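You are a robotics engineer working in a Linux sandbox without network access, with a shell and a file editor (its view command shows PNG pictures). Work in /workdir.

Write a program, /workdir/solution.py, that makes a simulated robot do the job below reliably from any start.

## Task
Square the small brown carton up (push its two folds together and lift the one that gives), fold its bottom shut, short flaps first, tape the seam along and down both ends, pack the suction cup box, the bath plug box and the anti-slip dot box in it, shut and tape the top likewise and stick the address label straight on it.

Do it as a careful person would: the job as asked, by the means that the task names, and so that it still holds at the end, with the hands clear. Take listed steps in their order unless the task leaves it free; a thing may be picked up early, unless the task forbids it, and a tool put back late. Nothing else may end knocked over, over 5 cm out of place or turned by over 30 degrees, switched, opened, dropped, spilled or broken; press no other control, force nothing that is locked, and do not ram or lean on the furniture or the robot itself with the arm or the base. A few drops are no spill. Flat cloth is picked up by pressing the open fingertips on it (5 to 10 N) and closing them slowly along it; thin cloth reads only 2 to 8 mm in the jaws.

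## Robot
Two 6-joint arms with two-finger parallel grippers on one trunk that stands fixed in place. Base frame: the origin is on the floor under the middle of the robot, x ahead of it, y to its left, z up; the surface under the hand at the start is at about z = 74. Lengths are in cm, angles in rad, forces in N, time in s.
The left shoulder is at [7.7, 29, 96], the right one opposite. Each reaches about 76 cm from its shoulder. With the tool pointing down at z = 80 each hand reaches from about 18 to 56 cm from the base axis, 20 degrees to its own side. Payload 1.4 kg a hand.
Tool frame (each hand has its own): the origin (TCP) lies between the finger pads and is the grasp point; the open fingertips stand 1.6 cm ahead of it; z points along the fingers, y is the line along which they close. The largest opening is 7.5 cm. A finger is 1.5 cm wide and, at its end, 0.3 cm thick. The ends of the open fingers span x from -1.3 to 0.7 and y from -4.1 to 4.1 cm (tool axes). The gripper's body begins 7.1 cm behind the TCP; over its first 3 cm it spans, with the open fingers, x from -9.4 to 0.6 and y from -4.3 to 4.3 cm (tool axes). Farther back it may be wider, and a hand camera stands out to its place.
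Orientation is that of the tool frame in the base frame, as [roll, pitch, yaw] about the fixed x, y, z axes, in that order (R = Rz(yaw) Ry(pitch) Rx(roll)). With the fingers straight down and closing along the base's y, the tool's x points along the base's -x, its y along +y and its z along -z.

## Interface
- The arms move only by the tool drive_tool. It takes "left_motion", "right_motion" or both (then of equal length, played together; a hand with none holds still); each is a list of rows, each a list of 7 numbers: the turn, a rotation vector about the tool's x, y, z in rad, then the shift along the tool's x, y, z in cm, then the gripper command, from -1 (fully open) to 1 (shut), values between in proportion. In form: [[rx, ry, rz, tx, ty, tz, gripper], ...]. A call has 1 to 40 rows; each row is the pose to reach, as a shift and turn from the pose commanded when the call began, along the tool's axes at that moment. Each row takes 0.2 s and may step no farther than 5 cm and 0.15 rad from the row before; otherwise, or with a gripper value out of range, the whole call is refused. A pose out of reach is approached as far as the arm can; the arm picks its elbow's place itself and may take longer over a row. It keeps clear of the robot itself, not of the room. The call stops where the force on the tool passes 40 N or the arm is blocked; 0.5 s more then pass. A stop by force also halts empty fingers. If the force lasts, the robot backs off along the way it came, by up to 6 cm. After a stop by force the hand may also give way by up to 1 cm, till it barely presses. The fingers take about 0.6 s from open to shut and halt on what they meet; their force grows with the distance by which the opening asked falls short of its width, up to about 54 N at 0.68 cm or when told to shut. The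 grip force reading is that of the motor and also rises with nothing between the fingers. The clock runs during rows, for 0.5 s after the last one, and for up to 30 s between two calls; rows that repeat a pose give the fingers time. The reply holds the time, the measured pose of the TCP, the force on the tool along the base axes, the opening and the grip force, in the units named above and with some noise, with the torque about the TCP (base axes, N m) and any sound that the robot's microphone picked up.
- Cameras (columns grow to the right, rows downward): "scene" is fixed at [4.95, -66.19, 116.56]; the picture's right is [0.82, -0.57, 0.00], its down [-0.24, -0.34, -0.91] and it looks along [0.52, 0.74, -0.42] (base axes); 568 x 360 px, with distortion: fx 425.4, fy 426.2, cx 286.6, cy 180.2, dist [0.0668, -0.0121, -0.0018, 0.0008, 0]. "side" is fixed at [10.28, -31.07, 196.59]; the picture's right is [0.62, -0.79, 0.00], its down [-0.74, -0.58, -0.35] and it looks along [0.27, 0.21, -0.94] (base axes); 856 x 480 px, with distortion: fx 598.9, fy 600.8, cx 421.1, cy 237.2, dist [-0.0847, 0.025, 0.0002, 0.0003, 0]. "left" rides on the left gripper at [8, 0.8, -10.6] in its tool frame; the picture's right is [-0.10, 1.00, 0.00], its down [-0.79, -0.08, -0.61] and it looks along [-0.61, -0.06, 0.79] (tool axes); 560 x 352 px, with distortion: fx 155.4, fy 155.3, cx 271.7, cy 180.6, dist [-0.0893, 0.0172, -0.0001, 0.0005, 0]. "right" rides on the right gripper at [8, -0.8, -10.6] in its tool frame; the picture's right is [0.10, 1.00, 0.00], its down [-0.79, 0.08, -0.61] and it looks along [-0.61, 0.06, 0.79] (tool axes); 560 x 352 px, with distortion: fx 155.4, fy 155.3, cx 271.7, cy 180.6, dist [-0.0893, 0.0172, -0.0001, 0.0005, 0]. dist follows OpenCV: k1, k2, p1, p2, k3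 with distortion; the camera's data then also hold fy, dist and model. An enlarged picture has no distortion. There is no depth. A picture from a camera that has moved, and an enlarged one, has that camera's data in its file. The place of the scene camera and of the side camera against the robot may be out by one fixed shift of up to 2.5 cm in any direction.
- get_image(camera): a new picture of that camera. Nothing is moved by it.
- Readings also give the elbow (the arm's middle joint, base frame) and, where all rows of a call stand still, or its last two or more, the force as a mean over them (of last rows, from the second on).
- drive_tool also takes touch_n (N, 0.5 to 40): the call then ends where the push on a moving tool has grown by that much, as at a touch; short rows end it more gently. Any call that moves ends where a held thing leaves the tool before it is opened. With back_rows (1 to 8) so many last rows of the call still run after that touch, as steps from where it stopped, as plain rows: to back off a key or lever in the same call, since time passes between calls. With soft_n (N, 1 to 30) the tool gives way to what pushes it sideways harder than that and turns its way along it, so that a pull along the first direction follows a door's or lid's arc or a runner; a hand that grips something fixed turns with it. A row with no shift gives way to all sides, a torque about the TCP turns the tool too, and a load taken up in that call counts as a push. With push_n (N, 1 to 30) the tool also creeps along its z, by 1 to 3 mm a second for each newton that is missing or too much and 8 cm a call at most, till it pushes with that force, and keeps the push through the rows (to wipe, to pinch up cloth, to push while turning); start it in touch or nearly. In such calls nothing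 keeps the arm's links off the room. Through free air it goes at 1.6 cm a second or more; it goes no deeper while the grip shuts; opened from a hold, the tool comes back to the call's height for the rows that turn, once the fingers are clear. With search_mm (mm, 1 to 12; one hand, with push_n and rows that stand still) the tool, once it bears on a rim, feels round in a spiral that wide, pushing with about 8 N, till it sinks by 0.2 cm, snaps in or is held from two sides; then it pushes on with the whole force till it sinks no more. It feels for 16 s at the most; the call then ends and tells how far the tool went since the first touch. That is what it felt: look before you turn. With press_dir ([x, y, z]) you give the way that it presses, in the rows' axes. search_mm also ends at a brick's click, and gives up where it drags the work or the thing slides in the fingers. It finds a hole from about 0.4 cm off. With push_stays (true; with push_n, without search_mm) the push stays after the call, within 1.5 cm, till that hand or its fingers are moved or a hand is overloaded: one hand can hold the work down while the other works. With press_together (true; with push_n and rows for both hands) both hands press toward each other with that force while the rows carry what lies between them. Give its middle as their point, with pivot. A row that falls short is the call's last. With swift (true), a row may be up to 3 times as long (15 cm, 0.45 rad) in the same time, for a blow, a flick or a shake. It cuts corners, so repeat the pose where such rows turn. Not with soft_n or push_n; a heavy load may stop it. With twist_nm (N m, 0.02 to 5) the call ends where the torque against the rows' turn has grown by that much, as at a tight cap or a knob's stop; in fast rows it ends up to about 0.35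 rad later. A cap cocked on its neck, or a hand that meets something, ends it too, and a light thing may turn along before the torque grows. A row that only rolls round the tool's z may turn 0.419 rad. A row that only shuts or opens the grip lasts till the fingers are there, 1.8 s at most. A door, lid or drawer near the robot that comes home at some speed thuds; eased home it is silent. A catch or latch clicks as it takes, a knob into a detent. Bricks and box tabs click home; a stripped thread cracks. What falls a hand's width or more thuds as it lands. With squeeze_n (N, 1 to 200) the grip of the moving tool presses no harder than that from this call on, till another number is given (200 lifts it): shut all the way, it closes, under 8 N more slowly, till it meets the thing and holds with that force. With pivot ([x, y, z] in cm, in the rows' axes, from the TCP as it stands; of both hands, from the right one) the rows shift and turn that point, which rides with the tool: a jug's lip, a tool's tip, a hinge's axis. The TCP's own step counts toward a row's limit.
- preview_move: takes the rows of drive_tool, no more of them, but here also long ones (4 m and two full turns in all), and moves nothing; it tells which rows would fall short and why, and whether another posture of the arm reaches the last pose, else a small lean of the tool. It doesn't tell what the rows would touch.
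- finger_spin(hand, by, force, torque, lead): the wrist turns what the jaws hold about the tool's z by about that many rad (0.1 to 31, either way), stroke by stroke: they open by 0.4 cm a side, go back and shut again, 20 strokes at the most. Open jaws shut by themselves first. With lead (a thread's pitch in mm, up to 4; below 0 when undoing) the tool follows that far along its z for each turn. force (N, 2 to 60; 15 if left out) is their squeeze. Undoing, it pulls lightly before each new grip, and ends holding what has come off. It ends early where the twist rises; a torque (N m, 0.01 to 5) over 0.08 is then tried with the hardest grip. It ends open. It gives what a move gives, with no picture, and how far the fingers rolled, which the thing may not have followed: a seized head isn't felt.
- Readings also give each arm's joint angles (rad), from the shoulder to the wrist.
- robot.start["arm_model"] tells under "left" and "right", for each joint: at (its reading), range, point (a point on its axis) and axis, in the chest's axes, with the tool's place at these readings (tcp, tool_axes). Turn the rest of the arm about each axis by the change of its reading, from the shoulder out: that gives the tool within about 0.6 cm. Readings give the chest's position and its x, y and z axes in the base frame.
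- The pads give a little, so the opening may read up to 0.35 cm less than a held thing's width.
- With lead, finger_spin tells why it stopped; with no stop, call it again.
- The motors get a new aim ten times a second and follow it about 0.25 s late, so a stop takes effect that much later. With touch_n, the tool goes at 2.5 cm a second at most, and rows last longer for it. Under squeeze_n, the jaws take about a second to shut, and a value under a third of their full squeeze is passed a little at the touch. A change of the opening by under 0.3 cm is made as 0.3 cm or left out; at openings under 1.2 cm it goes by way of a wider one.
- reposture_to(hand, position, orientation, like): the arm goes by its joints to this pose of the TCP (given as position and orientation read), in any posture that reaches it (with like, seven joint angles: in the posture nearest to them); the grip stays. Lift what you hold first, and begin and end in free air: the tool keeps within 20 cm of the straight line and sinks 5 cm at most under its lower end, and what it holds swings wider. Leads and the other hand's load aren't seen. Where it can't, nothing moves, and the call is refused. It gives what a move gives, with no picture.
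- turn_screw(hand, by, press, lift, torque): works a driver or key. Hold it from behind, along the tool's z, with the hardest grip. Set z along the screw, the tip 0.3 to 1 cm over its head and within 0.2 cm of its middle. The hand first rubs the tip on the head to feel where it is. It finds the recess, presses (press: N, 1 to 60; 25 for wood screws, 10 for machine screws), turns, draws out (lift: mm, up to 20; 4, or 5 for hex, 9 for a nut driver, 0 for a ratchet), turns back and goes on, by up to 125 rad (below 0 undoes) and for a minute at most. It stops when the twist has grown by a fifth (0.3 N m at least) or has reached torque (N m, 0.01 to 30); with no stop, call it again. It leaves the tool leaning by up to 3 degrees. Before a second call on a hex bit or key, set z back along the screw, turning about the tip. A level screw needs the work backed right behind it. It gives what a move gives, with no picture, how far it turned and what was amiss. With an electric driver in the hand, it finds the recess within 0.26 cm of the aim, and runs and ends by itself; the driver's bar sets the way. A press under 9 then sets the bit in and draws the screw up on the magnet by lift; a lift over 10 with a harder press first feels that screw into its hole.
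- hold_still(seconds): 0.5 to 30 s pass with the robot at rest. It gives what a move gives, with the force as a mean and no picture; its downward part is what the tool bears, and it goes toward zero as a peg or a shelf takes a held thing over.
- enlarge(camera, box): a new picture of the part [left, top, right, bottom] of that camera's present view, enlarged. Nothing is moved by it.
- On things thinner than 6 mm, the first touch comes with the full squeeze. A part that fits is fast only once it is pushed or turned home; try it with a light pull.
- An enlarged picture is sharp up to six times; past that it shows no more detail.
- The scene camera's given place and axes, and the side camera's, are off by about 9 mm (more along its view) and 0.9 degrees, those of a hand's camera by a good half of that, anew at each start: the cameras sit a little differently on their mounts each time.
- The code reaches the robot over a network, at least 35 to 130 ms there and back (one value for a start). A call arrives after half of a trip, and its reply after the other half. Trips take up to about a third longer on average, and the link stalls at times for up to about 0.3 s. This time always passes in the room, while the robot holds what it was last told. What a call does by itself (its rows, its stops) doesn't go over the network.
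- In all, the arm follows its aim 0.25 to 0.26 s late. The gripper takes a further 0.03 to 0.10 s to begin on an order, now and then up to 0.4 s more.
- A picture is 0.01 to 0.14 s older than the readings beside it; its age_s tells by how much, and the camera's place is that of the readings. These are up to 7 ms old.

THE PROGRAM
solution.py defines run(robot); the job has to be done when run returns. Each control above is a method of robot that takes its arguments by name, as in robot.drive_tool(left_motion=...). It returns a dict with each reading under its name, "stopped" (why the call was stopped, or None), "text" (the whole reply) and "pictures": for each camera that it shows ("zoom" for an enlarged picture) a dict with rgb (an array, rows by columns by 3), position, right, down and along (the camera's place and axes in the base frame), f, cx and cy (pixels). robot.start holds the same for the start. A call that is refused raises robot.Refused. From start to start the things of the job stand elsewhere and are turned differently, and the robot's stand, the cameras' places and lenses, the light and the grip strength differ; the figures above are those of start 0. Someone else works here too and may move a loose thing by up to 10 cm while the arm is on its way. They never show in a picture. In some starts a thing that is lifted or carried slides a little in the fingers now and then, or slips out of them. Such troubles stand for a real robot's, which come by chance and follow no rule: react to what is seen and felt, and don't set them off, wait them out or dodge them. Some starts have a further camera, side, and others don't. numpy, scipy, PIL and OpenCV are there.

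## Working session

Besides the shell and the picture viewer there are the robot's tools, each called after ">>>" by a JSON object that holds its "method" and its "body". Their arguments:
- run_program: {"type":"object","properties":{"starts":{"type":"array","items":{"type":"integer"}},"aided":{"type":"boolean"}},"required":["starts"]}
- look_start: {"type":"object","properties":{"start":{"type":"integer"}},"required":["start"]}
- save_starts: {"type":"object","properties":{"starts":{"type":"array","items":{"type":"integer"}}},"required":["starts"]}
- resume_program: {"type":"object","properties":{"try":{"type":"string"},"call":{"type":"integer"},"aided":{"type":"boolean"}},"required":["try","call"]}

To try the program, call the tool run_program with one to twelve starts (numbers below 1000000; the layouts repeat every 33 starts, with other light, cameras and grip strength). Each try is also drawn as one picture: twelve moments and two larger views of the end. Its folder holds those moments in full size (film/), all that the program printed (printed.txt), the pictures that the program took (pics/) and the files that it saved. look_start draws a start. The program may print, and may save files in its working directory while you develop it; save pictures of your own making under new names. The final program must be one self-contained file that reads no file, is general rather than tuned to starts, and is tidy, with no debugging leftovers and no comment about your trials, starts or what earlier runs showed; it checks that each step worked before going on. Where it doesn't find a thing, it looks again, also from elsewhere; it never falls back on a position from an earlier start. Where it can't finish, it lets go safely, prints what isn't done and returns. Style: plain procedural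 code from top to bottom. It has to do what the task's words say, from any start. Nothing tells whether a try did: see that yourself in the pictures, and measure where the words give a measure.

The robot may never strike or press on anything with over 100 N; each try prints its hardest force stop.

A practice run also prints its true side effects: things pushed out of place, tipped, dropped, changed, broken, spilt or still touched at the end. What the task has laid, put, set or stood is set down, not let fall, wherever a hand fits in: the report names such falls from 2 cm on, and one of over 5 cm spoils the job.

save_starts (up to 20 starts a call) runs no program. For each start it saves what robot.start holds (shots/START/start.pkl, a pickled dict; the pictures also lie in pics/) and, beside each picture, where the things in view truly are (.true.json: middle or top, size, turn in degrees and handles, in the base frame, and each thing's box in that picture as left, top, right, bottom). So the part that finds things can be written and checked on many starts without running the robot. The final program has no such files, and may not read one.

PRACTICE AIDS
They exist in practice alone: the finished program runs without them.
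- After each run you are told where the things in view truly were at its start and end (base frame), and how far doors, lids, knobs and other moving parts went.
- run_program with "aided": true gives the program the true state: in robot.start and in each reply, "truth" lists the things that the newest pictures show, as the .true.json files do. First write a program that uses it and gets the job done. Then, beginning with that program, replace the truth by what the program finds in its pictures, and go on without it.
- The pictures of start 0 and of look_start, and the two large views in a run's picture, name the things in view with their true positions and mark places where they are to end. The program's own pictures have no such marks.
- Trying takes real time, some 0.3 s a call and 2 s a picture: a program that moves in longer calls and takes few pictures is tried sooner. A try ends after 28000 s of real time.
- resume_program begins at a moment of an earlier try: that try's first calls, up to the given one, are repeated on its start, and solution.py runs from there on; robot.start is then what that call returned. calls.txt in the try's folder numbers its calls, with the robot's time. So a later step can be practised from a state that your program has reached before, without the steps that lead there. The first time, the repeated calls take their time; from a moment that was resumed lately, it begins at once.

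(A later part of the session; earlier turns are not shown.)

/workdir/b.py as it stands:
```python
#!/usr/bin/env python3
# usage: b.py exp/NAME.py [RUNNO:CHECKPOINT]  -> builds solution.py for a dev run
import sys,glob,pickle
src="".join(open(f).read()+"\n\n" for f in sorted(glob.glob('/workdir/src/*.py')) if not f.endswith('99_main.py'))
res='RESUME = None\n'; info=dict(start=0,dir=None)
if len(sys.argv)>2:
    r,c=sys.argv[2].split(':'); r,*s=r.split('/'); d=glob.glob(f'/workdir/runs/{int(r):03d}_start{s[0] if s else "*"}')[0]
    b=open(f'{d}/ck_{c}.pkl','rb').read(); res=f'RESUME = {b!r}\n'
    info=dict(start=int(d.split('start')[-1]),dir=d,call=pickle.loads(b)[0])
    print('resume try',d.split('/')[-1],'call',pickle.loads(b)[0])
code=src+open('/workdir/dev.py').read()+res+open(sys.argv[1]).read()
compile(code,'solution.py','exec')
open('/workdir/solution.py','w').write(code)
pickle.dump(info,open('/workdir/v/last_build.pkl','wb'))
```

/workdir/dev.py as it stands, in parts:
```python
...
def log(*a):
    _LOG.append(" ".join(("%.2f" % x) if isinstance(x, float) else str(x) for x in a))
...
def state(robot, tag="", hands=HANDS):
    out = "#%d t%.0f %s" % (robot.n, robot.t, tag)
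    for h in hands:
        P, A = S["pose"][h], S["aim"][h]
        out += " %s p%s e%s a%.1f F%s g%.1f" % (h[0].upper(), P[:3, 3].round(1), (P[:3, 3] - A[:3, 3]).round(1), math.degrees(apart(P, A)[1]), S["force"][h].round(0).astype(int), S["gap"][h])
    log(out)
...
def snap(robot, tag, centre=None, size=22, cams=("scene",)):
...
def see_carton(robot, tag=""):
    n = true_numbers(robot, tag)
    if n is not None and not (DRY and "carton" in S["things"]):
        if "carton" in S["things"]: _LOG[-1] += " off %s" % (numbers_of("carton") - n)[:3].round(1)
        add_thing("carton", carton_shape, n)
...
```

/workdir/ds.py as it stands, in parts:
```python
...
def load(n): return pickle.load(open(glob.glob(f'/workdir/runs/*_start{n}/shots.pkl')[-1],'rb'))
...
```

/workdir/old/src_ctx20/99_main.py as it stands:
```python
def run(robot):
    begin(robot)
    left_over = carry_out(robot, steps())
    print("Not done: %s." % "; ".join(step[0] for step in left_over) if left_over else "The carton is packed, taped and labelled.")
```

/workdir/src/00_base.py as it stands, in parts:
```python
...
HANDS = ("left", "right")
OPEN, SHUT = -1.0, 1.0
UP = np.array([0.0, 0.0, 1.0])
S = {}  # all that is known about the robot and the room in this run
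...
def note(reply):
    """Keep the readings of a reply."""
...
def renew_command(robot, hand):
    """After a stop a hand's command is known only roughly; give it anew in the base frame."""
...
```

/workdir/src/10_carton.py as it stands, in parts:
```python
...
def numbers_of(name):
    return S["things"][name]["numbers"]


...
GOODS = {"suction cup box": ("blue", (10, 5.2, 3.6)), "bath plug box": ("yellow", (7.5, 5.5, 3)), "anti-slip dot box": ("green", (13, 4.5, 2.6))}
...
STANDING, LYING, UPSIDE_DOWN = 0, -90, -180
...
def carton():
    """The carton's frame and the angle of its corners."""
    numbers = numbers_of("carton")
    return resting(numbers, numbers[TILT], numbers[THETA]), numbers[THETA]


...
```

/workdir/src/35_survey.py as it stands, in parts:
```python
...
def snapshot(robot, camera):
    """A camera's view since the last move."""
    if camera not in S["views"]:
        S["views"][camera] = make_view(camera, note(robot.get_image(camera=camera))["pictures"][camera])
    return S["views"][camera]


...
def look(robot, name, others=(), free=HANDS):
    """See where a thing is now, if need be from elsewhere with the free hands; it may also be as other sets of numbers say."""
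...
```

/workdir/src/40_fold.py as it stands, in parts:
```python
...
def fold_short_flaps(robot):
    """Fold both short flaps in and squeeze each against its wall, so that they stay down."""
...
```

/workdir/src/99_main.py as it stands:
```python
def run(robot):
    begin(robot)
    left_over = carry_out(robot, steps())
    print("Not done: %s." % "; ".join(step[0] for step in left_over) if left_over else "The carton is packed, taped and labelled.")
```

```bash
cd /workdir && sed -n '/^def best_fit/,$p' src/35_survey.py; sed -n 1,155p src/20_clear.py
```

```text
def best_fit(views, name, shape, guesses, spread=PLACE_SPREAD):
    """Fit a thing from each of some guesses, which come with a worth each, and keep the best."""
    tried, most = [], max(worth for worth, _ in guesses)
    for worth, numbers in guesses:
        if worth >= most - 0.35 * abs(most):
            add_thing(name, shape, numbers)
            fit(views, {name: spread}, (14, 9, 6, 4, 3))
            tried.append(dict(S["things"][name], worth=worth))
    S["things"][name] = max(tried, key=lambda thing: thing["worth"] / 2 + quality(thing))
    return S["things"][name]


def quality(thing):
    return thing["share"] * thing["count"] / (thing["count"] + 20)


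def well_seen(name):
    thing = S["things"][name]
    if name == "gun" and thing["doubt"][2] > 2.5:  # its round roll alone does not tell its turn
        return False
    return thing["share"] > (0.55 if name == "carton" else 0.4) and (thing["count"] > 25 or quality(thing) > 0.33) and thing["doubt"][:2].max() < 0.3


def recognise(views):
    """Find all the things on the table, and with them how the cameras and the arms truly stand."""
    zero, flat = np.zeros(3), vec(0, 0, 0, 2, 0, 0, 0, 0, LYING)
    S.update({"things": {}, "lower flaps": 0, "first corner": None})
    flat[:3] = search(views, carton_outline(flat), (42, 0), 40, range(-90, 90, 6))[0][1]
    add_thing("carton", carton_shape, flat)
    fit(views, {"carton": (3, 3, 6, 0, 0, 0, 0, 0, 0)}, (36, 26, 18, 12, 8, 5, 4), True)
    drawings = [block(leaflet_face(zero) @ frame(None, (x, y, 0)), (5.5, 6.5, 0.1), "brown") for x, y in DRAWINGS]
    best_fit(views, "leaflet", leaflet_shape, search(views, drawings, flat, 50, range(-75, 76, 3))[:1], (1, 1, 2))
    L, yaw = on_table(numbers_of("leaflet")), numbers_of("leaflet")[2]
    best_fit(views, "table", top_shape, search(views, top_shape(zero), at(L, (-17.6, 3, 0)), 2, yaw + np.arange(-4, 5))[:1], (1, 1, 3))
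    table = numbers_of("table")
    add_thing("table", table_shape, table)
    add_thing("walls", walls_shape, table)
    wanted = [("paper", paper_shape, range(0, 180, 6)), ("gun", gun_shape, range(0, 360, 6)), ("feeder", feeder_shape, range(-70, 71, 10))]
    wanted += [(name, goods_shape(name), range(0, 180, 15)) for name in GOODS] + [(name, roll_shape, [0]) for name in ("roll", "other roll")]
    for name, shape, yaws in wanted:
        best_fit(views, name, shape, search(views, shape(zero), table, 62, table[2] + np.array(yaws), room("table")))
    spreads = {name: np.r_[PLACE_SPREAD, 0 * thing["numbers"][3:]] for name, thing in S["things"].items() if thing.get("share", 0) > 0.25}
    fit(views, spreads, (20, 14, 9, 6, 4, 3, 3), True)
    for hand in HANDS:
        set_skew(hand, skew_for(hand, *np.split(S["cameras"][hand]["numbers"][6:], [6])))


def snapshot(robot, camera):
    """A camera's view since the last move."""
    if camera not in S["views"]:
        S["views"][camera] = make_view(camera, note(robot.get_image(camera=camera))["pictures"][camera])
    return S["views"][camera]


def views_of(robot, point):
    """The views of the fixed cameras and of those on the hands that face a point."""
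    return [snapshot(robot, camera) for camera in S["cameras"] if camera not in HANDS or unit(at(inv(S["pose"][camera]), point) - CAMERA) @ GAZE > 0.4]


def middle_of(name):
    """The middle of a thing and how far it reaches from there."""
    corners = np.vstack([at(T, CORNERS * half) for T, half, _ in coloured(name)])
    middle = (corners.min(axis=0) + corners.max(axis=0)) / 2
    return middle, np.linalg.norm(corners - middle, axis=1).max()


def peer(robot, hands, middle, size, liking, left_out=None):
    """Take the hand that suits best to where its camera sees round a point, along a direction that a function likes; gives that view."""
    blocks, options = room(), []
    for hand, R, distance in product(hands, leanings(60), (17 + size, 22 + 1.4 * size, 30 + 1.4 * size)):
        T = frame(R, middle - R @ (CAMERA + GAZE * distance))
        if slack(hand, T) > 0.1:
            options.append((liking(R @ GAZE) - 0.08 * np.abs(reached(hand, T) - reached(hand, S["pose"][hand])).sum() - distance / 50, hand, T))
    for _, hand, T in sorted(options, key=lambda option: -option[0]):
        clear = spare_room(balls(hand, T, 7.5), blocks, standing(other(hand))).min() > 4
        if clear and first_hit(at(T, CAMERA), middle[None], room(left_out))[1][0] > np.linalg.norm(middle - at(T, CAMERA)):
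            travel(robot, hand, T)
            return [snapshot(robot, hand)]
    return []


def new_view(robot, hands, name, views):
    """Add to the views one of a thing from a new side."""
    middle, size = middle_of(name)
    known = [unit(middle - view["T"][:3, 3]) for view in views if np.linalg.norm(middle - view["T"][:3, 3]) < 32 + 1.5 * size]
    views += peer(robot, hands, middle, size, lambda gaze: min([np.linalg.norm(gaze - way) for way in known] + [0.8]), name)


def survey(robot):
    """Look the table over from above, then its things from nearer by."""
    views = [make_view(camera, picture) for camera, picture in robot.start["pictures"].items()]
    for point, way, roll in LOOKOUTS:
        left = tool(point, way, (-1, 0, -1)) @ frame(turn(UP, roll))
        right = shifted(MIRROR @ left @ MIRROR, (0, -12, 0))
        drive(robot, {hand: joint_path(hand, S["aim"][hand], T) for hand, T in zip(HANDS, (left, right))})
        views += [snapshot(robot, camera) for camera in (HANDS if roll else S["cameras"])]
    for hand in HANDS:
        seat_camera(hand, views)
    recognise(views)
    for hand, name in (("right", "gun"), ("left", "feeder"), ("left", "carton"), ("left", "bath plug box"), ("right", "carton"), ("right", "gun")):
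        new_view(robot, [hand], name, views)
    recognise(views)
    keep_look(robot, "survey", views)  #DEV


def locate(views, name, believed, reach):
    """Find a thing in the views within reach of where it is believed to be."""
    shape, plain = S["things"][name]["shape"], np.r_[0, 0, 0, believed[3:]]
    if name == "carton":
        loose = (14 if abs(believed[TILT] - STANDING) < 1 else 4) * np.r_[1, 1, believed[SHORT_FLAPS] < 80]
        pattern, yaws, spread = carton_outline(plain), range(-40, 41, 8), (*PLACE_SPREAD, 1 if S["lower flaps"] else 6, *loose, 0)
    else:
        most = 180 if name == "gun" and reach > 13 else 60
        pattern, yaws, spread = shape(plain), range(-90, 90, 15) if name in GOODS else range(-most, most + 1, 6), PLACE_SPREAD
    guesses = [(worth, np.r_[place, believed[3:]]) for worth, place in search(views, pattern, believed, reach, believed[2] + np.array(yaws))[:4]]
    return best_fit(views, name, shape, guesses + [(guesses[0][0], believed)], spread)


def carton_guesses():
    """Other ways in which the carton may have come to be."""
    if abs(numbers_of("carton")[TILT] - STANDING) < 1:
        flaps = [*product((0, 55), repeat=2), (90, 90)] if numbers_of("carton")[SHORT_FLAPS].min() > 80 else []
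        return [carton_but(LONG_FLAPS, angles) for angles in flaps] + [carton_but(TILT, LYING)]
    return [carton_but(THETA, theta) for theta in (2, 25, 50, 75) if not S["lower flaps"]] + [carton_but(TILT, tilt) for tilt in (STANDING, LYING, UPSIDE_DOWN)[:2 + (S["lower flaps"] > 0)]]


def look(robot, name, others=(), free=HANDS):
    """See where a thing is now, if need be from elsewhere with the free hands; it may also be as other sets of numbers say."""
    before = S["things"][name]
    views = views_of(robot, middle_of(name)[0])
    for reach in (13, 14, 20, 30, 45):
        found = [locate(views, name, numbers, reach) for numbers in (before["numbers"], *others)]
        S["things"][name] = max(found, key=lambda thing: quality(thing) + 0.03 * (thing is found[0]))
        keep_look(robot, name, views, before, found)  #DEV
        if well_seen(name):
            return
        S["things"][name] = before
        if not free:
            return
        others = carton_guesses() if name == "carton" and reach > 13 else others
        new_view(robot, [hand for hand in free if hand not in S["load"]], name, views)
    raise Failed("the %s is not to be seen" % name)


def glance(robot):
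    """Take note if someone has moved any of the small things."""
    for name in [name for name in ("gun", "feeder", *GOODS) if name in S["things"]]:
        before = S["things"][name]
        look(robot, name, free=())
        if np.hypot(*(numbers_of(name) - before["numbers"])[:2]) < 2 or S["things"][name]["share"] < 0.6:
            S["things"][name] = before


def stayed(robot, name):
    """Whether a thing is still where the hands are about to take it."""
    aims, before = dict(S["aim"]), numbers_of(name)
    look(robot, name)
    if np.linalg.norm((numbers_of(name) - before)[PLACE] * vec(1, 1, middle_of(name)[1] / 60)) > 1.5:
        return False
    if any(S["aim"][hand] is not aims[hand] for hand in HANDS):
        travel_both(robot, aims, S["grip"])
    return True


def confirm(robot, name):
    if not stayed(robot, name):
        raise Failed("the %s was moved" % name)


def shows(robot, kind, points):
    """For each camera that can see some points, the share of them that has a colour."""
    seen = []
    for view in views_of(robot, points.mean(axis=0)):
        colours, shown = colours_at(view, project(view, points))
        shown &= first_hit(view["T"][:3, 3], points, packed([part for name in S["things"] for part in coloured(name)]))[1] > np.linalg.norm(points - view["T"][:3, 3], axis=1) - 1
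        if shown.sum() > len(points) / 3:
            seen.append(likeness(colours[shown], kind).mean())
    log("  shows", kind, np.round(seen, 2))  #DEV
    return seen
# ---------------------------------------------------------------- keeping clear
# A hand and its arm are a set of balls (x, y, z, radius); the things of the room are blocks (pose, half sizes).

FINGER_BALLS = np.repeat([  # y is counted outward from the pad
    (-0.4, 0.1, 1.35, 0.25), (0.35, 0.1, 1.35, 0.25), (0.2, 0.3, -1.0, 0.4), (-2.0, 0.25, -0.5, 0.4),
    (-3.7, 0.45, -2.6, 0.5), (-0.1, 0.7, -3.3, 0.7), (-5.5, 0.7, -4.0, 0.7), (-8.5, 0.9, -5.3, 0.9),
    (-0.5, 1.1, -5.4, 1.1), (-3.5, 1.1, -5.2, 1.1)], 2, axis=0)
FINGER_SIDES = np.tile((1, -1), len(FINGER_BALLS) // 2)
BODY_BALLS = np.array([(x, y, -8.5, 2.0) for x in (-1.3, -4.4, -7.5) for y in (-2.4, 0, 2.4)]
                      + [(-4.4, 0, z, 3.1) for z in (-11.5, -14, -16.5, -19)]
                      + [(0.5, 0, -11.7, 1.0), (3, 0, -11.7, 1.0), (5.5, 0, -11.7, 1.0), (8.4, 0, -11.4, 2.3)])
LINK_BALLS = np.array([(0, 0, 0.5, 0.5, 0, 3.6), (0, 0, 0.4, 0.2, 0.4, 3.0)]  # shares of the arm's five points, and radius
                      + [(0, 0, 0, 0.6, 0.4, 3.1), (0, 0, 0, 0.3, 0.7, 3.1), (0, 0, -0.2, 0.33, 0.87, 1.6)]
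                      + [(0, 1 - t, t, 0, 0, 4.0 if t else 6.0) for t in np.linspace(0, 1, 7)] + [(0.2, 0.8, 0, 0, 0, 5.8), (0.4, 0.6, 0, 0, 0, 4.4)])
TIPS, FINGERS = 8, len(FINGER_BALLS)  # so many of a hand's first balls are its fingertips and its fingers
SLAB = block(frame(None, (0, 0, 82.9)), (32.8, 87, 6.6))  # the arms stand on it
ROBOT_BLOCKS = [SLAB] + [block(frame(None, middle), size) for middle, size in (  # the column, the mast and its head, the shoulders
    ((0, 0, 60), (22, 22, 40)), ((-8, 0, 120), (10, 10, 70)), ((-4, 0, 160), (24, 26, 40)), ((6, 30, 93.5), (13, 11, 16)), ((6, -30, 93.5), (13, 11, 16)))]


def packed(blocks):
    return np.array([b[0][:3, :3] for b in blocks]), np.array([b[0][:3, 3] for b in blocks]), np.array([b[1] for b in blocks])


def room(*left_out, more=()):
    """All that a hand must keep clear of, but for the named things; blocks without a colour stand in for a thing of many parts."""
    things = [parts_of(name) for name in S["things"] if name not in left_out]
    return packed([*ROBOT_BLOCKS, *more] + [part for parts in things for part in [part for part in parts if not part[2]] or parts])


def fixtures(*left_out):
    """The room without the things that can be moved out of the way."""
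    return room("carton", *GOODS.keys() - S["stuck"], *left_out)


def cubes(B):
    """Blocks round those balls that are near the table."""
    return [block(frame(None, ball[:3]), [2 * ball[3]] * 3) for ball in B if ball[2] - ball[3] < TABLE + 5]


def balls_at(hand, q, gap, load=None, skew=None):
    T, points = arm_chain(hand, q, skew)
    own = np.vstack([FINGER_BALLS, BODY_BALLS] + ([] if load is None else [load]))
    own[:FINGERS, 1] = (own[:FINGERS, 1] + gap / 2) * FINGER_SIDES
    own[:, :3] = at(T, own[:, :3])
    return np.vstack([own, np.column_stack([LINK_BALLS[:, :5] @ np.array(points), LINK_BALLS[:, 5]])])


def balls(hand, T, gap=0.0, load=None):
    """Balls of a hand, its load and its arm in the base frame."""
    return balls_at(hand, reached(hand, T), gap, load)


def distances(B, blocks):
    """Distance of each ball from the nearest of the packed blocks."""
    R, p, half = blocks
    d = np.abs(R.transpose(0, 2, 1) @ (B[:, :3].T - p[:, :, None])) - half[:, :, None]
    return (np.sqrt((np.maximum(d, 0) ** 2).sum(axis=1)) + np.minimum(d.max(axis=1), 0)).min(axis=0) - B[:, 3]


def between(A, B):
    """Least distance between two sets of balls."""
    return float((np.linalg.norm(A[:, None, :3] - B[None, :, :3], axis=2) - A[:, None, 3] - B[None, :, 3]).min())


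def margin(hand, T, far, near=None, gap=0.0, touching=TIPS, load=None):
    """Room to spare at a pose in cm, where 0.1 rad to a joint's limit counts as 1 cm. The first balls may touch `near`."""
    spare = 10 * slack(hand, T)
    if spare < 0:
        return spare - 2
    if T[0, 3] < 28:  # the robot keeps a hand off its body by its readings, and as if the fingers were open
        spare = min(spare, distances(balls_at(hand, reached(hand, T), 7.5, skew=AS_READ), packed(ROBOT_BLOCKS)).min() - 0.3)
    B = balls(hand, T, gap, load)
    spare = min(spare, distances(B, far).min())
    return spare if near is None else min(spare, distances(B[touching:], near).min())


def leanings(most, rolls=range(0, 360, 30)):
    """Orientations of a tool that points down, leaning by up to `most` degrees."""
    found = []
    for lean in range(0, most + 1, 15):
        for way in range(0, 360, 30 if lean else 360):
            tilt = turn((cos(way), sin(way), 0), lean)
            found += [tilt @ tool((0, 0, 0), -UP, (cos(roll), sin(roll), 0))[:3, :3] for roll in rolls]
    return found


def tip_at(point, R, local=TIP):
    return frame(R, point - R @ local)


def other(hand):
    return HANDS[1 - HANDS.index(hand)]


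def standing(hand):
    """Balls of a hand where it is now."""
    return balls(hand, S["pose"][hand], S["gap"][hand], S["load"].get(hand))


def spare_room(B, blocks, partner):
    """Distance of each ball from the blocks and from the other arm's balls."""
    apart_from = (np.linalg.norm(B[:, None, :3] - partner[None, :, :3], axis=2) - partner[:, 3]).min(axis=1) - B[:, 3] - 1
    return np.minimum(distances(B, blocks), apart_from)


def free_way(hand, a, b, ends, gap, blocks, wanted):
    """Whether the straight way between two sets of joint angles keeps clear; less is asked near the tight `ends`."""
    load, partner = S["load"].get(hand), standing(other(hand))
    marks = [(B, spare_room(B, blocks, partner)) for B in (balls_at(hand, q, gap, load) for q in ends)]
    count = int(np.abs((b - a) * vec(50, 50, 40, 25, 20, 12)).sum() / 2.0) + 1
    for i in sorted(range(1, count + 1), key=lambda i: -(i & -i)):
        B = balls_at(hand, a + (b - a) * i / count, gap, load)
        need = np.min([had - 0.3 + wanted / 20 * np.linalg.norm(B[:, :3] - M[:, :3], axis=1) for M, had in marks], axis=0)
        if (spare_room(B, blocks, partner) < np.minimum(need, wanted)).any():
            return False
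    return True


def within_limits(q, spare=0.02):
    return np.clip(q, JOINT_LOW + spare, JOINT_HIGH - spare)


def route(hand, start, goal, gap, blocks, wanted):
    """Joint angles on a free way from one pose to another, if there is one: straight, or else from two random trees."""
    ends = [within_limits(reached(hand, T)) for T in (start, goal)]
    if free_way(hand, *ends, ends, gap, blocks, wanted):
        return ends
    dice = np.random.default_rng(0)
    trees = [[(q, None)] for q in ends]
    low, high = within_limits(vec(-1.6, -0.6, 0.6, -9, -1.3, -9), 0.08), within_limits(vec(1.6, 1.5, 2.7, 9, 1.3, 9), 0.08)
    for step in range(1200):
        tree, facing = trees[step % 2], trees[1 - step % 2]
        aim = dice.uniform(low, high) if step % 3 == 0 else np.clip(tree[dice.integers(len(tree))][0] + dice.normal(0, 0.3, 6), low, high)
        node = min(tree, key=lambda n: np.abs(n[0] - aim).sum())
        q = node[0] + (aim - node[0]) * min(1.0, dice.uniform(0.1, 0.5) / (np.abs(aim - node[0]).max() + 1e-9))
        if not free_way(hand, node[0], q, ends, gap, blocks, wanted):
            continue
        tree.append((q, node))
        meeting = min(facing, key=lambda n: np.abs(n[0] - q).sum())
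        if free_way(hand, q, meeting[0], ends, gap, blocks, wanted):
            halves = [[], []]
            for half, node in zip(halves, (tree[-1], meeting)):
                while node:
                    half.append(node[0])
                    node = node[1]
            way = halves[step % 2][::-1] + halves[1 - step % 2]
            kept = [0]
            while kept[-1] < len(way) - 1:
                i = kept[-1]
                kept.append(next(j for j in range(len(way) - 1, i, -1) if j == i + 1 or free_way(hand, way[i], way[j], ends, gap, blocks, wanted)))
            return [way[i] for i in kept]
    return None
```

```bash
cd /workdir && cat > exp/top394.py <<'E'
def experiment(robot):
    note(robot.start)
    S["lower flaps"] = 90
    for k in GOODS: S["things"].pop(k)
    S.update(sent=dict(S["read"]), aim=dict(S["pose"]), astray=dict.fromkeys(HANDS, True), grip=dict.fromkeys(HANDS, OPEN))
    state(robot, "start")
    for h in HANDS: renew_command(robot, h)
    numbers_of("carton")[3:] = 90, 0, 0, 0, 0, STANDING
    snapshot(robot, "side")
    see_carton(robot)
    look(robot, "carton")
    old = globals()["flap_state"]
    def fs(robot, angle, *a):
        old(robot, angle, *a); state(robot)
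        if angle < 50: snap(robot, "a%d" % angle, carton()[0][:3, 3] + UP * 10, 26)
    globals()["flap_state"] = fs
    fold_short_flaps(robot)
E
./b.py exp/top394.py 89/394:s2
```

```text
resume try 089_start394 call 56
```

>>> {"method": "resume_program", "body": {"try": "088_start394", "call": 452, "aided": true}}

```text
start 394: the program ran to its end; ended at 866 s after 36 calls; force stops 0; side effects: order carton left top is still touched; order carton right top is still touched; picture: runs/090_start394/film.png
truly, at the start (base frame, cm): suction cup box middle [37.6, 27.2, 75.8], turned 68.0 degrees; small brown carton inside top [38.6, -7.8, 81.8], turned -95.0 degrees; bath plug box middle [58.7, 11.9, 75.5], turned 73.0 degrees; anti-slip dot box middle [46.9, 22.9, 75.3], turned -89.0 degrees; address label middle [70.6, 5.3, 81.5], turned -79.0 degrees; small brown carton front bottom flap middle [34.1, -7.4, 74.2], turned to 0.0 degrees (shut 90.0, open 0.0); small brown carton left bottom flap middle [34.8, -4.0, 74.8], turned to 0.0 degrees (shut 90.0, open 0.0); small brown carton back bottom flap middle [32.9, -22.4, 75.1], turned to 0.0 degrees (shut 90.0, open 0.0); small brown carton left wall middle [43.3, -4.7, 74.8], turned to 2.0 degrees (shut 90.0, open 0.0); small brown carton back wall middle [41.8, -23.1, 75.1], turned to 178.0 degrees (shut 90.0, open 0.0); small brown carton right bottom flap middle [33.0, -25.9, 74.4], turned to -0.0 degrees (shut 90.0, open 0.0); small brown carton right wall middle [41.5, -26.6, 74.4], turned to 2.0 degrees (shut 90.0, open 0.0); small brown carton left top flap middle [51.8, -5.4, 74.8], turned to 0.0 degrees (shut 90.0, open 0.0); small brown carton front top flap middle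 [51.9, -8.9, 74.2], turned to 0.0 degrees (shut 90.0, open 0.0); small brown carton back top flap middle [50.6, -23.8, 75.1], turned to 0.0 degrees (shut 90.0, open 0.0); small brown carton right top flap middle [49.9, -27.3, 74.4], turned to -0.0 degrees (shut 90.0, open 0.0)
truly, at the end (base frame, cm): small brown carton middle [47.0, 1.0, 79.2], turned -43.0 degrees; suction cup box middle [38.1, -6.8, 76.4], turned 133.0 degrees; small brown carton inside top [41.7, -4.6, 74.8], turned -43.0 degrees; bath plug box middle [49.2, -5.9, 76.2], turned -42.0 degrees; anti-slip dot box middle [41.2, 1.0, 76.0], turned 139.0 degrees; address label middle [70.6, 5.3, 81.5], turned -79.0 degrees; small brown carton left top flap middle [33.9, 2.7, 87.7], turned to 2.6 degrees (shut 90.0, open 0.0); small brown carton right top flap middle [50.0, -12.3, 87.7], turned to 2.4 degrees (shut 90.0, open 0.0); small brown carton right wall middle [50.1, -12.4, 79.2], turned to 87.5 degrees (shut 90.0, open 0.0); small brown carton left wall middle [33.8, 2.9, 79.2], turned to 87.5 degrees (shut 90.0, open 0.0); small brown carton back top flap middle [37.1, -10.4, 88.1], turned to 4.5 degrees (shut 90.0, open 0.0); small brown carton front top flap middle [47.0, 1.0, 88.1], turned to 0.9 degrees (shut 90.0, open 0.0); small brown carton right bottom flap middle [47.2, -9.9, 74.6], turned to 89.9 degrees (shut 90.0, open 0.0); small brown carton left bottom flap middle [36.7, 0.4, 74.6], turned to 89.9 degrees (shut 90.0, open 0.0); small brown carton back wall middle [36.9, -10.6, 79.2], turned to 92.5 degrees (shut 90.0, open 0.0); small brown carton back bottom flap middle [39.6, -7.8, 74.2], turned to 90.2 degrees (shut 90.0, open 0.0)
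truly, parts that move: small brown carton front bottom flap turns from 90 (shut) to 0 (open) degrees: 0 at the start, -9.2 to 90.7 on the way, 90.3 at the end; small brown carton left bottom flap turns from 90 (shut) to 0 (open) degrees: 0 at the start, 0 to 166.1 on the way, 89.9 at the end; small brown carton back bottom flap turns from 90 (shut) to 0 (open) degrees: 0 at the start, -9.3 to 90.7 on the way, 90.2 at the end; small brown carton left wall turns from 90 (shut) to 0 (open) degrees: 2 at the start, 2 to 135 on the way, 87.5 at the end; small brown carton back wall turns from 90 (shut) to 0 (open) degrees: 178 at the start, 45 to 178 on the way, 92.5 at the end; small brown carton right bottom flap turns from 90 (shut) to 0 (open) degrees: -0 at the start, -0 to 165.9 on the way, 89.9 at the end; small brown carton right wall turns from 90 (shut) to 0 (open) degrees: 2 at the start, 2 to 135 on the way, 87.5 at the end; small brown carton left top flap turns from 90 (shut) to 0 (open) degrees: 0 at the start, 0 to 2.6 on the way, 2.6 at the end
```

```bash
cd /workdir; d=$(ls -d runs/* | tail -1); echo $d; cut -c1-230 $d/log.txt | head -60; ls $d
```

```text
runs/090_start394
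#56 t840 start L p[26.2  4.4 91.5] e[0. 0. 0.] a0.0 F[0 0 0] g7.5 R p[ 51.7 -19.7  91.6] e[0. 0. 0.] a0.0 F[0 0 1] g7.5
   wall 92 |   1   4   1   1 | [41.8 -4.7 79.2] yaw 46 tip 0 off [  1.9   0.1 -51.7]
! short 1.34 (-3.5, -1, 0, 0, 0) (-3.5, -1, 0, 10, 0)
  flap 15: 1 4 2 2 lag [1.1 1.5] F [7.8 8. ] [0.2 0. ]
#69 t853  L p[28.6  2.8 92.1] e[-2.2  1.9  0.3] a5.6 F[-7  6  4] g7.4 R p[ 50.  -18.2  91.1] e[ 2.3 -2.2 -0. ] a5.5 F[ 8 -5  0] g7.4
  flap 15: 1 4 2 2 lag [1.2 1.4] F [10.  10.2] [0.2 0. ]
#71 t854  L p[28.6  2.7 92.1] e[-2.7  2.3  0.2] a7.6 F[-7  7  4] g7.4 R p[ 49.9 -18.2  91.2] e[ 2.9 -3.1 -0.3] a7.4 F[ 6 -6  0] g7.4
  flap 15: 1 4 2 2 lag [1.3 1.2] F [12.6 12.2] [0.3 0.1]
#73 t855  L p[28.6  2.8 92.1] e[-3.3  2.9  0.1] a9.4 F[-10   8   5] g7.4 R p[ 49.8 -17.9  91.4] e[ 3.4 -3.7 -0.3] a9.2 F[ 9 -8 -1] g7.4
  flap 15: 1 4 2 2 lag [1.2 1.1] F [15.  14.2] [0.3 0.1]
#75 t856  L p[28.6  2.8 92.1] e[-3.8  3.4 -0. ] a11.3 F[-8  9  4] g7.4 R p[ 49.8 -17.9  91.3] e[ 3.9 -4.1 -0.3] a10.4 F[ 5 -9 -2] g7.4
  flap 30: 1 4 2 2 lag [2.6 2.6] F [16. 16.] [0.3 0.1]
#77 t858  L p[28.9  2.7 92.2] e[-5.8  4.9  1.2] a15.6 F[-12  13  12] g7.4 R p[ 49.9 -17.8  91.2] e[ 6.7 -5.7  1.1] a16.6 F[ 13 -13   7] g7.3
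  flap 30: 1 4 2 2 lag [2.6 2.5] F [16. 16.] [0.3 0.1]
#79 t859  L p[28.9  2.6 92.3] e[-6.4  5.5  0.8] a17.6 F[-10   9  11] g7.4 R p[ 49.8 -17.7  91.2] e[ 7.9 -6.2  1. ] a19.6 F[ 14 -14   5] g7.3
  flap 30: 1 4 2 2 lag [2.5 2.4] F [16. 16.] [0.3 0.1]
#81 t860  L p[28.9  2.6 92.3] e[-6.5  5.7  0.5] a18.3 F[-11  12   8] g7.4 R p[ 49.8 -17.6  91.2] e[ 8.3 -6.3  1. ] a20.5 F[ 16 -14   6] g7.3
  flap 30: 1 4 2 2 lag [2.5 2.4] F [16. 16.] [0.3 0.1]
#83 t861  L p[28.9  2.6 92.3] e[-6.6  5.8  0.4] a18.8 F[-12  12   8] g7.4 R p[ 49.7 -17.6  91.2] e[ 8.6 -6.3  1. ] a21.4 F[ 15 -15   5] g7.3
  flap 45: 1 4 2 2 lag [4.1 3.9] F [16. 16.] [0.3 0.1]
#85 t862  L p[28.9  2.6 92.2] e[-6.5  5.5  2.8] a16.5 F[-13  15  20] g7.3 R p[ 49.8 -17.7  91.3] e[ 9.2 -6.4  3.1] a23.7 F[ 13 -14  10] g7.3
  flap 45: 1 4 2 2 lag [4.1 3.8] F [16. 16.] [0.3 0.1]
#87 t863  L p[29.   2.6 92.3] e[-7.4  6.4  2. ] a19.7 F[-13  14  14] g7.3 R p[ 49.7 -17.6  91.3] e[10.  -6.8  3. ] a25.8 F[ 16 -18  11] g7.2
  flap 45: 1 4 2 2 lag [4.1 3.8] F [16. 16.] [0.3 0.1]
#89 t864  L p[29.   2.5 92.3] e[-7.9  6.9  1.4] a21.6 F[-14  14  11] g7.3 R p[ 49.7 -17.5  91.3] e[10.  -7.1  2.9] a25.9 F[ 11 -17   9] g7.3
  flap 45: 1 4 2 2 lag [4.  3.8] F [16. 16.] [0.3 0.1]
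#91 t865  L p[29.   2.5 92.3] e[-8.2  7.2  1.1] a22.7 F[-11  12  14] g7.3 R p[ 49.7 -17.5  91.3] e[10.  -7.1  2.9] a26.0 F[ 13 -16   8] g7.2
Traceback (most recent call last):
  File "solution.py", line 2758, in run
    experiment(robot)
    ~~~~~~~~~~^^^^^^^
  File "solution.py", line 2924, in experiment
    fold_short_flaps(robot)
    ~~~~~~~~~~~~~~~~^^^^^^^
  File "solution.py", line 1773, in fold_short_flaps
    raise Failed("the fingers missed the short flaps")
<run_path>.Failed: the fingers missed the short flaps

real time 53 s, calls 92, sim 865 s
calls.txt
film
film.png
log.txt
look_062_cart.pkl
look_068_cart.pkl
pics
printed.txt
rec.pkl
s070_a15_scene.jpg
s072_a15_scene.jpg
s074_a15_scene.jpg
s076_a15_scene.jpg
s078_a30_scene.jpg
s080_a30_scene.jpg
s082_a30_scene.jpg
s084_a30_scene.jpg
s086_a45_scene.jpg
s088_a45_scene.jpg
s090_a45_scene.jpg
s092_a45_scene.jpg
solution.py
```

```bash
cd /workdir && cat > k69.py <<'E'
import sys,glob,re,pickle,numpy as np
out=[]
for g in sys.argv[1].split(','):
  for f in sorted(glob.glob(f'runs/{g}_*/log.txt')):
    L=open(f).read()
    calls={int(m[1]):int(m[2]) for m in re.finditer(r'ck s(\d+) call (\d+)',L)}
    if not (5 in calls and 9 in calls): continue
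    R=pickle.load(open(f.replace('log.txt','rec.pkl'),'rb'))
    tr={'back':[], 'front':[]}
    for n,name,kw,r,aim in R:
        for t in r.get('truth',()):
            for k in tr:
                if t['name'].endswith(k+' top flap'): tr[k].append((n,t['now']))
    row=[]
    for k in tr:
        a=np.array(tr[k]); v=lambda n:a[a[:,0]<=n][-1,1]
        w=a[(a[:,0]>=calls[5])&(a[:,0]<=calls[9])][:,1]
        row+=[v(calls[5]),v(calls[6]),v(calls[7]),v(calls[9]),w.min(),w.max()]
    out.append((f.split('/')[1],row))
A=np.array([r for _,r in out]); np.set_printoptions(precision=1,suppress=True,linewidth=200)
print(len(A),'back: s5 s6 s7 s9 min max | front: ...')
for p in (0,10,50,90,100): print(p,np.percentile(A,p,axis=0))
for n,r in sorted(out,key=lambda o:-max(o[1][3],o[1][9]))[:8]: print(n,np.array(r))
for n,r in sorted(out,key=lambda o:min(o[1][3],o[1][9]))[:4]: print(n,np.array(r))
E
python k69.py '06[5-9],07?,08?'; cat src/65_pack.py
```

```text
49 back: s5 s6 s7 s9 min max | front: ...
0 [ -0.8   1.1   1.   -1.5  -1.5   1.5  -1.   -0.3  -8.5  -8.6 -28.7  -0.3]
10 [ -0.3   1.1   1.1  -0.7  -0.8   1.9   0.5   0.4  -5.5  -5.4 -21.3   0.7]
50 [ 0.3  1.2  1.1  0.4  0.   2.6  1.   0.9  0.8  0.9 -8.3  1.5]
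90 [ 0.9  2.4  1.2  1.   0.4  3.1  1.7  1.1  1.3  1.5 -7.   1.9]
100 [ 2.   2.9  1.3  1.5  0.7  3.6  2.9  1.3  1.5  1.5 -5.9  2.3]
073_start217 [ 0.5  1.2  1.2 -0.1 -0.1  2.   1.   1.3  1.5  1.5 -5.9  2.3]
073_start223 [ 0.4  1.2  1.2  0.4  0.3  1.7  1.   0.9  1.1  1.5 -8.3  1.5]
073_start228 [-0.   1.2  1.2  0.2 -0.   2.9  1.7  1.2  0.9  1.5 -7.6  1.7]
074_start248 [ 0.1  1.2  1.2  0.5 -0.   2.9  1.7  0.6 -0.   1.5 -8.7  1.5]
075_start265 [ 0.3  1.4  1.1  1.5  0.2  1.5  1.6  0.2  0.7  0.  -7.4  0.7]
075_start282 [ 0.2  1.2  1.1  0.3  0.1  2.5  1.1  1.   1.1  1.5 -8.6  1.5]
084_start366 [ 0.7  1.2  1.2  0.4  0.4  3.4  0.8  0.9  0.   1.5 -8.5  1.5]
070_start145 [ 0.7  1.2  1.   1.   0.5  2.3  0.6  0.6  1.4  1.4 -7.6  1.8]
074_start232 [ -0.4   1.2   1.2  -1.5  -1.5   2.4   2.    0.9  -8.5  -8.6 -28.7   1.9]
071_start169 [  2.    1.1   1.1   0.9   0.3   3.6  -1.   -0.3  -7.2  -7.2 -23.5  -0.3]
071_start173 [  1.    2.5   1.1   0.8   0.7   2.7   0.8   1.1  -5.8  -5.8 -22.6   1.5]
073_start225 [  0.7   2.9   1.    0.1   0.1   2.9   1.    1.   -5.6  -5.6 -21.9   1.4]
# ---------------------------------------------------------------- packing
# The short flaps swing deep into the carton's ends, so the highest box is pushed to the middle of the near wall, the others go along the far one.

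PACKING = {  # how far across and along the carton a box is laid, its turn, the hand's tilt toward the arm, and the grip's place and lean along the box
    "bath plug box": (4.2, 7.0, 0, 20, -3.0, 19), "suction cup box": (-1.6, 0.1, 15, 5, 0.3, 4), "anti-slip dot box": (3.9, -4.4, 0, 18, 4.5, 7)}


def packing_grip(name, sign):
    return box_grip(name, sign, *PACKING[name][4:], 0)


def far_side(C, hand):
    """The sign of the carton's x that leads away from an arm."""
    return np.sign(C[:3, 0] @ (C[:3, 3] - ARM_BASE[hand]))


def stowing(C, hand, name, way):
    """A box's foot on its way in: over the carton, inside it, over its place and there."""
    (across, along, yaw, tilt), out = PACKING[name][:4], far_side(C, hand)
    raised = GOODS[name][1][1] / 2 * sin(abs(tilt))
    steps = ((0, 0.7 * along, 19, 0), (0, 0.75 * along, 7, 0), (across, along, 4.8 - 3 * raised, tilt), (across, along, raised + 0.2, tilt))
    return [C @ frame(turn((0, -out, 0), tilt) @ turn(UP, way * (90 + out * yaw)), (out * x, way * y, z + 1.5 * CARD - HIGH / 2)) for x, y, z, tilt in steps]


def plan_stowing(C):
    """The room to spare for the hand that reaches best into the carton, that hand, and the end that its camera is to face."""
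    far, near, options = fixtures(), packed(carton_blocks(C, 90)), [(-9.0, None, 0)]
    for hand, way in [(hand, way) for hand, way in product(HANDS, (1, -1)) if S["first corner"] in (None, (far_side(C, hand), way))]:
        poses = [F @ packing_grip(name, 1) for name in PACKING for F in stowing(C, hand, name, way)]
        spare = min(margin(hand, T, far) for T in poses)
        options.append((min([spare] + [margin(hand, T, far, near, 5.0, FINGERS) + 1 for T in poses if spare > 0]), hand, way))
    return max(options)


def packing_hold(hand, name, place, far):
    """The room to spare for taking a box from a place into the carton, and the way round that gives it."""
    return max((grip_room(hand, name, place, packing_grip(name, sign), far), sign) for sign in (1, -1))


def fetch_box(robot, hand, name):
    """Take a box in the grip for packing, if need be after passing it nearer; gives the way round that it is held."""
    def liking(place):
        spare, out = packing_hold(hand, name, place, far)[0], place[:2] - ARM_BASE[hand][:2]
        if spare > 1:
            return 15 + spare
        return np.hypot(*(place - numbers_of(name))[:2]) > 4 and 7 - abs(np.hypot(*out) - 35) / 8 - abs(wrap(place[2] - yaw_of(out), 180)) / 45

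    for _ in range(4):
        far = around(name)
        spare, sign = packing_hold(hand, name, numbers_of(name), far)
        if spare > 0.5:
            take(robot, hand, name, packing_grip(name, sign))
            return sign
        pass_box(robot, name, liking)
    raise Failed("the %s does not lie right for the hand" % name)


def in_carton(name):
    return (np.abs(at(inv(carton()[0]), on_table(numbers_of(name))[:3, 3])[:2]) < (WIDE / 2, LONG / 2)).all()


def lower_box(robot, hand, poses):
    """Take a held box down to the carton's floor; gives the way back."""
    for allowance in (0.6, 0.9, 1.2):
        look(robot, "carton", free=[other(hand)])
        see_grip(robot, hand)
        *way_in, place = poses()
        move(robot, hand, *way_in, cm=1.5)
        settle(robot, hand, way_in[-1], 0.3)
        sag = S["aim"][hand][:3, 3] - way_in[-1][:3, 3]
        move(robot, hand, shifted(place, sag), bearing(hand, shifted(place, sag), -UP * 3), cm=1.0)
        log("  lowered", (S["pose"][hand] - place)[:3, 3]); boxes_state(robot)  #DEV
        if S["pose"][hand][2, 3] < place[2, 3] + allowance:
            move(robot, hand, shifted(place, sag))
            return [shifted(place, sag + UP * 5)] + way_in[1::-1]
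        move(robot, hand, *way_in[::-1], cm=1.5)
    raise Failed("the box does not reach the carton's floor")


def nudge_box(robot, hand, name, way):
    """Push the box that was just let go against the near wall with the shut fingers."""
    C, side, (_, wide, high) = carton()[0], far_side(carton()[0], hand), GOODS[name][1]
    R, out = turn(UP, -way * side * PACKING[name][2]) @ (stowing(C, hand, name, way)[-1] @ packing_grip(name, 1))[:3, :3], C[:3, 0] * side

    def tips(across, height):
        return tip_at(C[:3, 3] + out * across + C[:3, 1] * 0.5 * way + UP * (high + height + 1.5 * CARD - HIGH / 2), R)

    behind = (at(S["pose"][hand], TIP) - C[:3, 3]) @ out + wide / 2 + 1.5
    move(robot, hand, tips(0, 2), cm=1)
    settle(robot, hand, tips(behind, 1.5), 0.3)
    move(robot, hand, shifted(S["aim"][hand], -UP * 3.3), tips(wide + 0.4 - WIDE / 2, -1.8), cm=0.8)
    boxes_state(robot)  #DEV
    move(robot, hand, tips(0, -1), tips(0, 3), cm=1.5)


def pack_box(robot, name):
    look(robot, name, free=() if in_carton(name) else HANDS)
    if not in_carton(name):
        make_workable(robot, PACKING_NEEDS)
        _, hand, way = plan_stowing(carton()[0])
        sign = fetch_box(robot, hand, name)

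        def poses():
            return [F @ frame(turn(UP, 90 - 90 * sign)) @ grip_of(hand) for F in stowing(carton()[0], hand, name, way)]

        make_way(robot, hand, *poses())
        travel(robot, hand, poses()[0])
        way_out = lower_box(robot, hand, poses)
        release(robot, hand, GOODS[name][1][1] + 0.8)
        S["first corner"] = far_side(carton()[0], hand), way
        move(robot, hand, way_out[0], cm=1)
        set_grip(robot, hand, SHUT, 6, squeeze_n=8)
        if S["gap"][hand] > 1:
            set_grip(robot, hand, OPEN)
        elif PACKING[name][0] < 0:
            nudge_box(robot, hand, name, way)
        move(robot, hand, *way_out[1:], cm=2, squeeze_n=200)
        look(robot, name, free=())
        if not in_carton(name):
            raise Failed("the %s is not in the carton" % name)
    del S["things"][name]
    snap(robot, "in", cams=HANDS); boxes_state(robot)  #DEV
```

```bash
cd /workdir && cat > k70.py <<'E'
import sys,glob,re,numpy as np,collections
np.set_printoptions(precision=1,suppress=True,linewidth=200)
D=collections.defaultdict(list)
for g in sys.argv[1].split(','):
  for f in sorted(glob.glob(f'runs/{g}_*/log.txt')):
    L=open(f).read().split('\n')
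    for i,l in enumerate(L):
        if l.startswith(('! short','! long')):
            d={}
            for x in L[i+1:]:
                if x.startswith('!'): break
                m=re.match(r'  flap (\d+): (\S+) (\S+) (\S+) (\S+) lag \[(.*?)\] F \[(.*?)\]',x)
                if m: d[int(m[1])]=(max(map(float,m[6].split())),max(map(float,m[7].split())),f.split('/')[1])
            for a,v in d.items(): D[l.split()[1],a].append(v)
for k in sorted(D):
    A=np.array([v[:2] for v in D[k]]); w=sorted(D[k])[-3:]; w2=sorted(D[k],key=lambda v:v[1])[-3:]
    print(k,len(A),'lag',np.percentile(A[:,0],[50,90]),*['%.1f %s'%(v[0],v[2][:3]+'/'+v[2][9:]) for v in w],'| F',np.percentile(A[:,1],[50,90]),*['%.1f'%v[1] for v in w2])
E
python k70.py '07?,08?'; sed -n '/^def travel_both/,$p' src/20_clear.py; grep -n "def park" -A14 src/20_clear.py | head -20; grep -h "passed its limit" runs/0[6-8]*/log.txt | grep -o "at [0-9]* N" | sort | uniq -c; grep -l "passed its limit" runs/0[6-8]*/log.txt
```

```text
('long', 10) 135 lag [0.7 0.9] 1.0 071/172 1.1 074/251 2.6 074/251 | F [7.6 8.6] 13.3 13.7 16.0
('long', 22) 135 lag [0.6 1.2] 2.1 074/251 2.3 074/251 2.9 074/251 | F [ 8.  15.4] 16.0 16.0 16.0
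('long', 35) 135 lag [0.6 2. ] 4.1 074/251 4.2 074/251 4.7 071/172 | F [ 8.4 16. ] 16.0 16.0 16.0
('long', 48) 135 lag [0.4 2.1] 6.0 071/172 6.1 071/172 6.3 074/251 | F [ 7.9 16. ] 16.0 16.0 16.0
('long', 60) 135 lag [0.4 1.8] 6.9 071/172 7.2 073/217 7.4 074/251 | F [ 7.8 16. ] 16.0 16.0 16.0
('long', 72) 133 lag [0.5 2.3] 7.4 073/217 8.2 073/217 8.7 071/177 | F [ 8.4 16. ] 16.0 16.0 16.0
('long', 84) 133 lag [0.5 2.8] 7.8 074/251 8.9 073/217 9.3 071/177 | F [ 8.4 16. ] 16.0 16.0 16.0
('long', 94) 133 lag [0.6 2.8] 9.8 071/177 9.9 073/217 10.5 074/251 | F [ 8.9 16. ] 16.0 16.0 16.0
('long', 96) 133 lag [0.7 2.9] 8.7 074/251 9.5 074/251 10.4 073/217 | F [ 9.6 14.6] 16.0 16.0 16.0
('short', 15) 126 lag [0.6 0.8] 0.9 071/172 0.9 074/245 0.9 073/212 | F [5.6 6.3] 6.6 6.7 7.4
('short', 30) 126 lag [0.6 0.9] 1.0 084/372 1.0 073/229 1.0 080/307 | F [6.  6.8] 7.2 7.3 8.3
('short', 45) 126 lag [0.4 0.6] 0.9 075/280 0.9 073/219 0.9 080/317 | F [6.2 7.4] 8.3 8.5 9.3
('short', 60) 126 lag [0.3 0.5] 0.8 070/145 0.9 089/394 1.0 073/219 | F [6.1 7.2] 8.6 8.7 9.2
('short', 75) 126 lag [0.4 0.6] 1.0 073/209 1.0 080/326 1.0 075/280 | F [5.5 6.3] 8.0 8.7 10.7
('short', 90) 126 lag [0.6 0.8] 1.0 071/172 1.0 075/264 1.0 074/251 | F [4.6 5.1] 6.5 7.1 8.2
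('short', 110) 126 lag [0.4 0.5] 0.8 075/280 1.6 074/251 1.7 089/394 | F [3.6 4.5] 6.2 12.9 16.0
('short', 130) 126 lag [0.5 0.8] 1.7 071/177 2.7 089/394 4.6 074/251 | F [3.1 3.7] 14.8 14.9 15.6
def travel_both(robot, goals, grips):
    order = sorted(HANDS, key=lambda hand: -between(balls(hand, goals[hand], 7.5), standing(other(hand))))
    make_way(robot, order[0], goals[order[0]])
    for hand in order:
        travel(robot, hand, goals[hand], grips[hand])
189:def park(robot, hand, keep_from):
190-    """Take a hand out of the way of some balls."""
191-    side, blocks, load = np.sign(ARM_BASE[hand][1]), room(), S["load"].get(hand)
192-    poses = [tool((x, side * y, z), -UP, (-1, 0, 0)) for z in (99, 104) for y in (33, 27, 40) for x in (30, 25, 20)]
193-    poses = [T for T in poses if slack(hand, T) > 0.1]
194-    travel(robot, hand, max(poses, key=lambda T: min(3.0, distances(balls(hand, T, 7.5, load), blocks).min()) + min(15, between(balls(hand, T, 7.5, load), keep_from)) / 5))
195-
196-
197-def make_way(robot, hand, *poses):
198-    """Park the other hand if it stands near where this one is to go."""
199-    B = np.vstack([balls(hand, T, 7.5, S["load"].get(hand)) for T in poses])
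200-    if between(B, standing(other(hand))) < 9:
201-        park(robot, other(hand), B)
202-
203-
     22 at 40 N
     12 at 41 N
     16 at 42 N
     20 at 43 N
     24 at 44 N
     10 at 45 N
     15 at 46 N
      8 at 47 N
      5 at 48 N
      3 at 49 N
      4 at 50 N
      1 at 52 N
      1 at 53 N
      2 at 70 N
      1 at 97 N
runs/062_start105/log.txt
runs/062_start99/log.txt
runs/063_start103/log.txt
runs/063_start105/log.txt
runs/063_start99/log.txt
runs/064_start103/log.txt
runs/070_start148/log.txt
runs/071_start169/log.txt
runs/071_start172/log.txt
runs/071_start177/log.txt
runs/073_start217/log.txt
runs/073_start223/log.txt
runs/073_start224/log.txt
runs/073_start226/log.txt
runs/074_start232/log.txt
runs/074_start251/log.txt
runs/074_start254/log.txt
runs/075_start278/log.txt
runs/080_start318/log.txt
runs/081_start326/log.txt
runs/089_start394/log.txt
```

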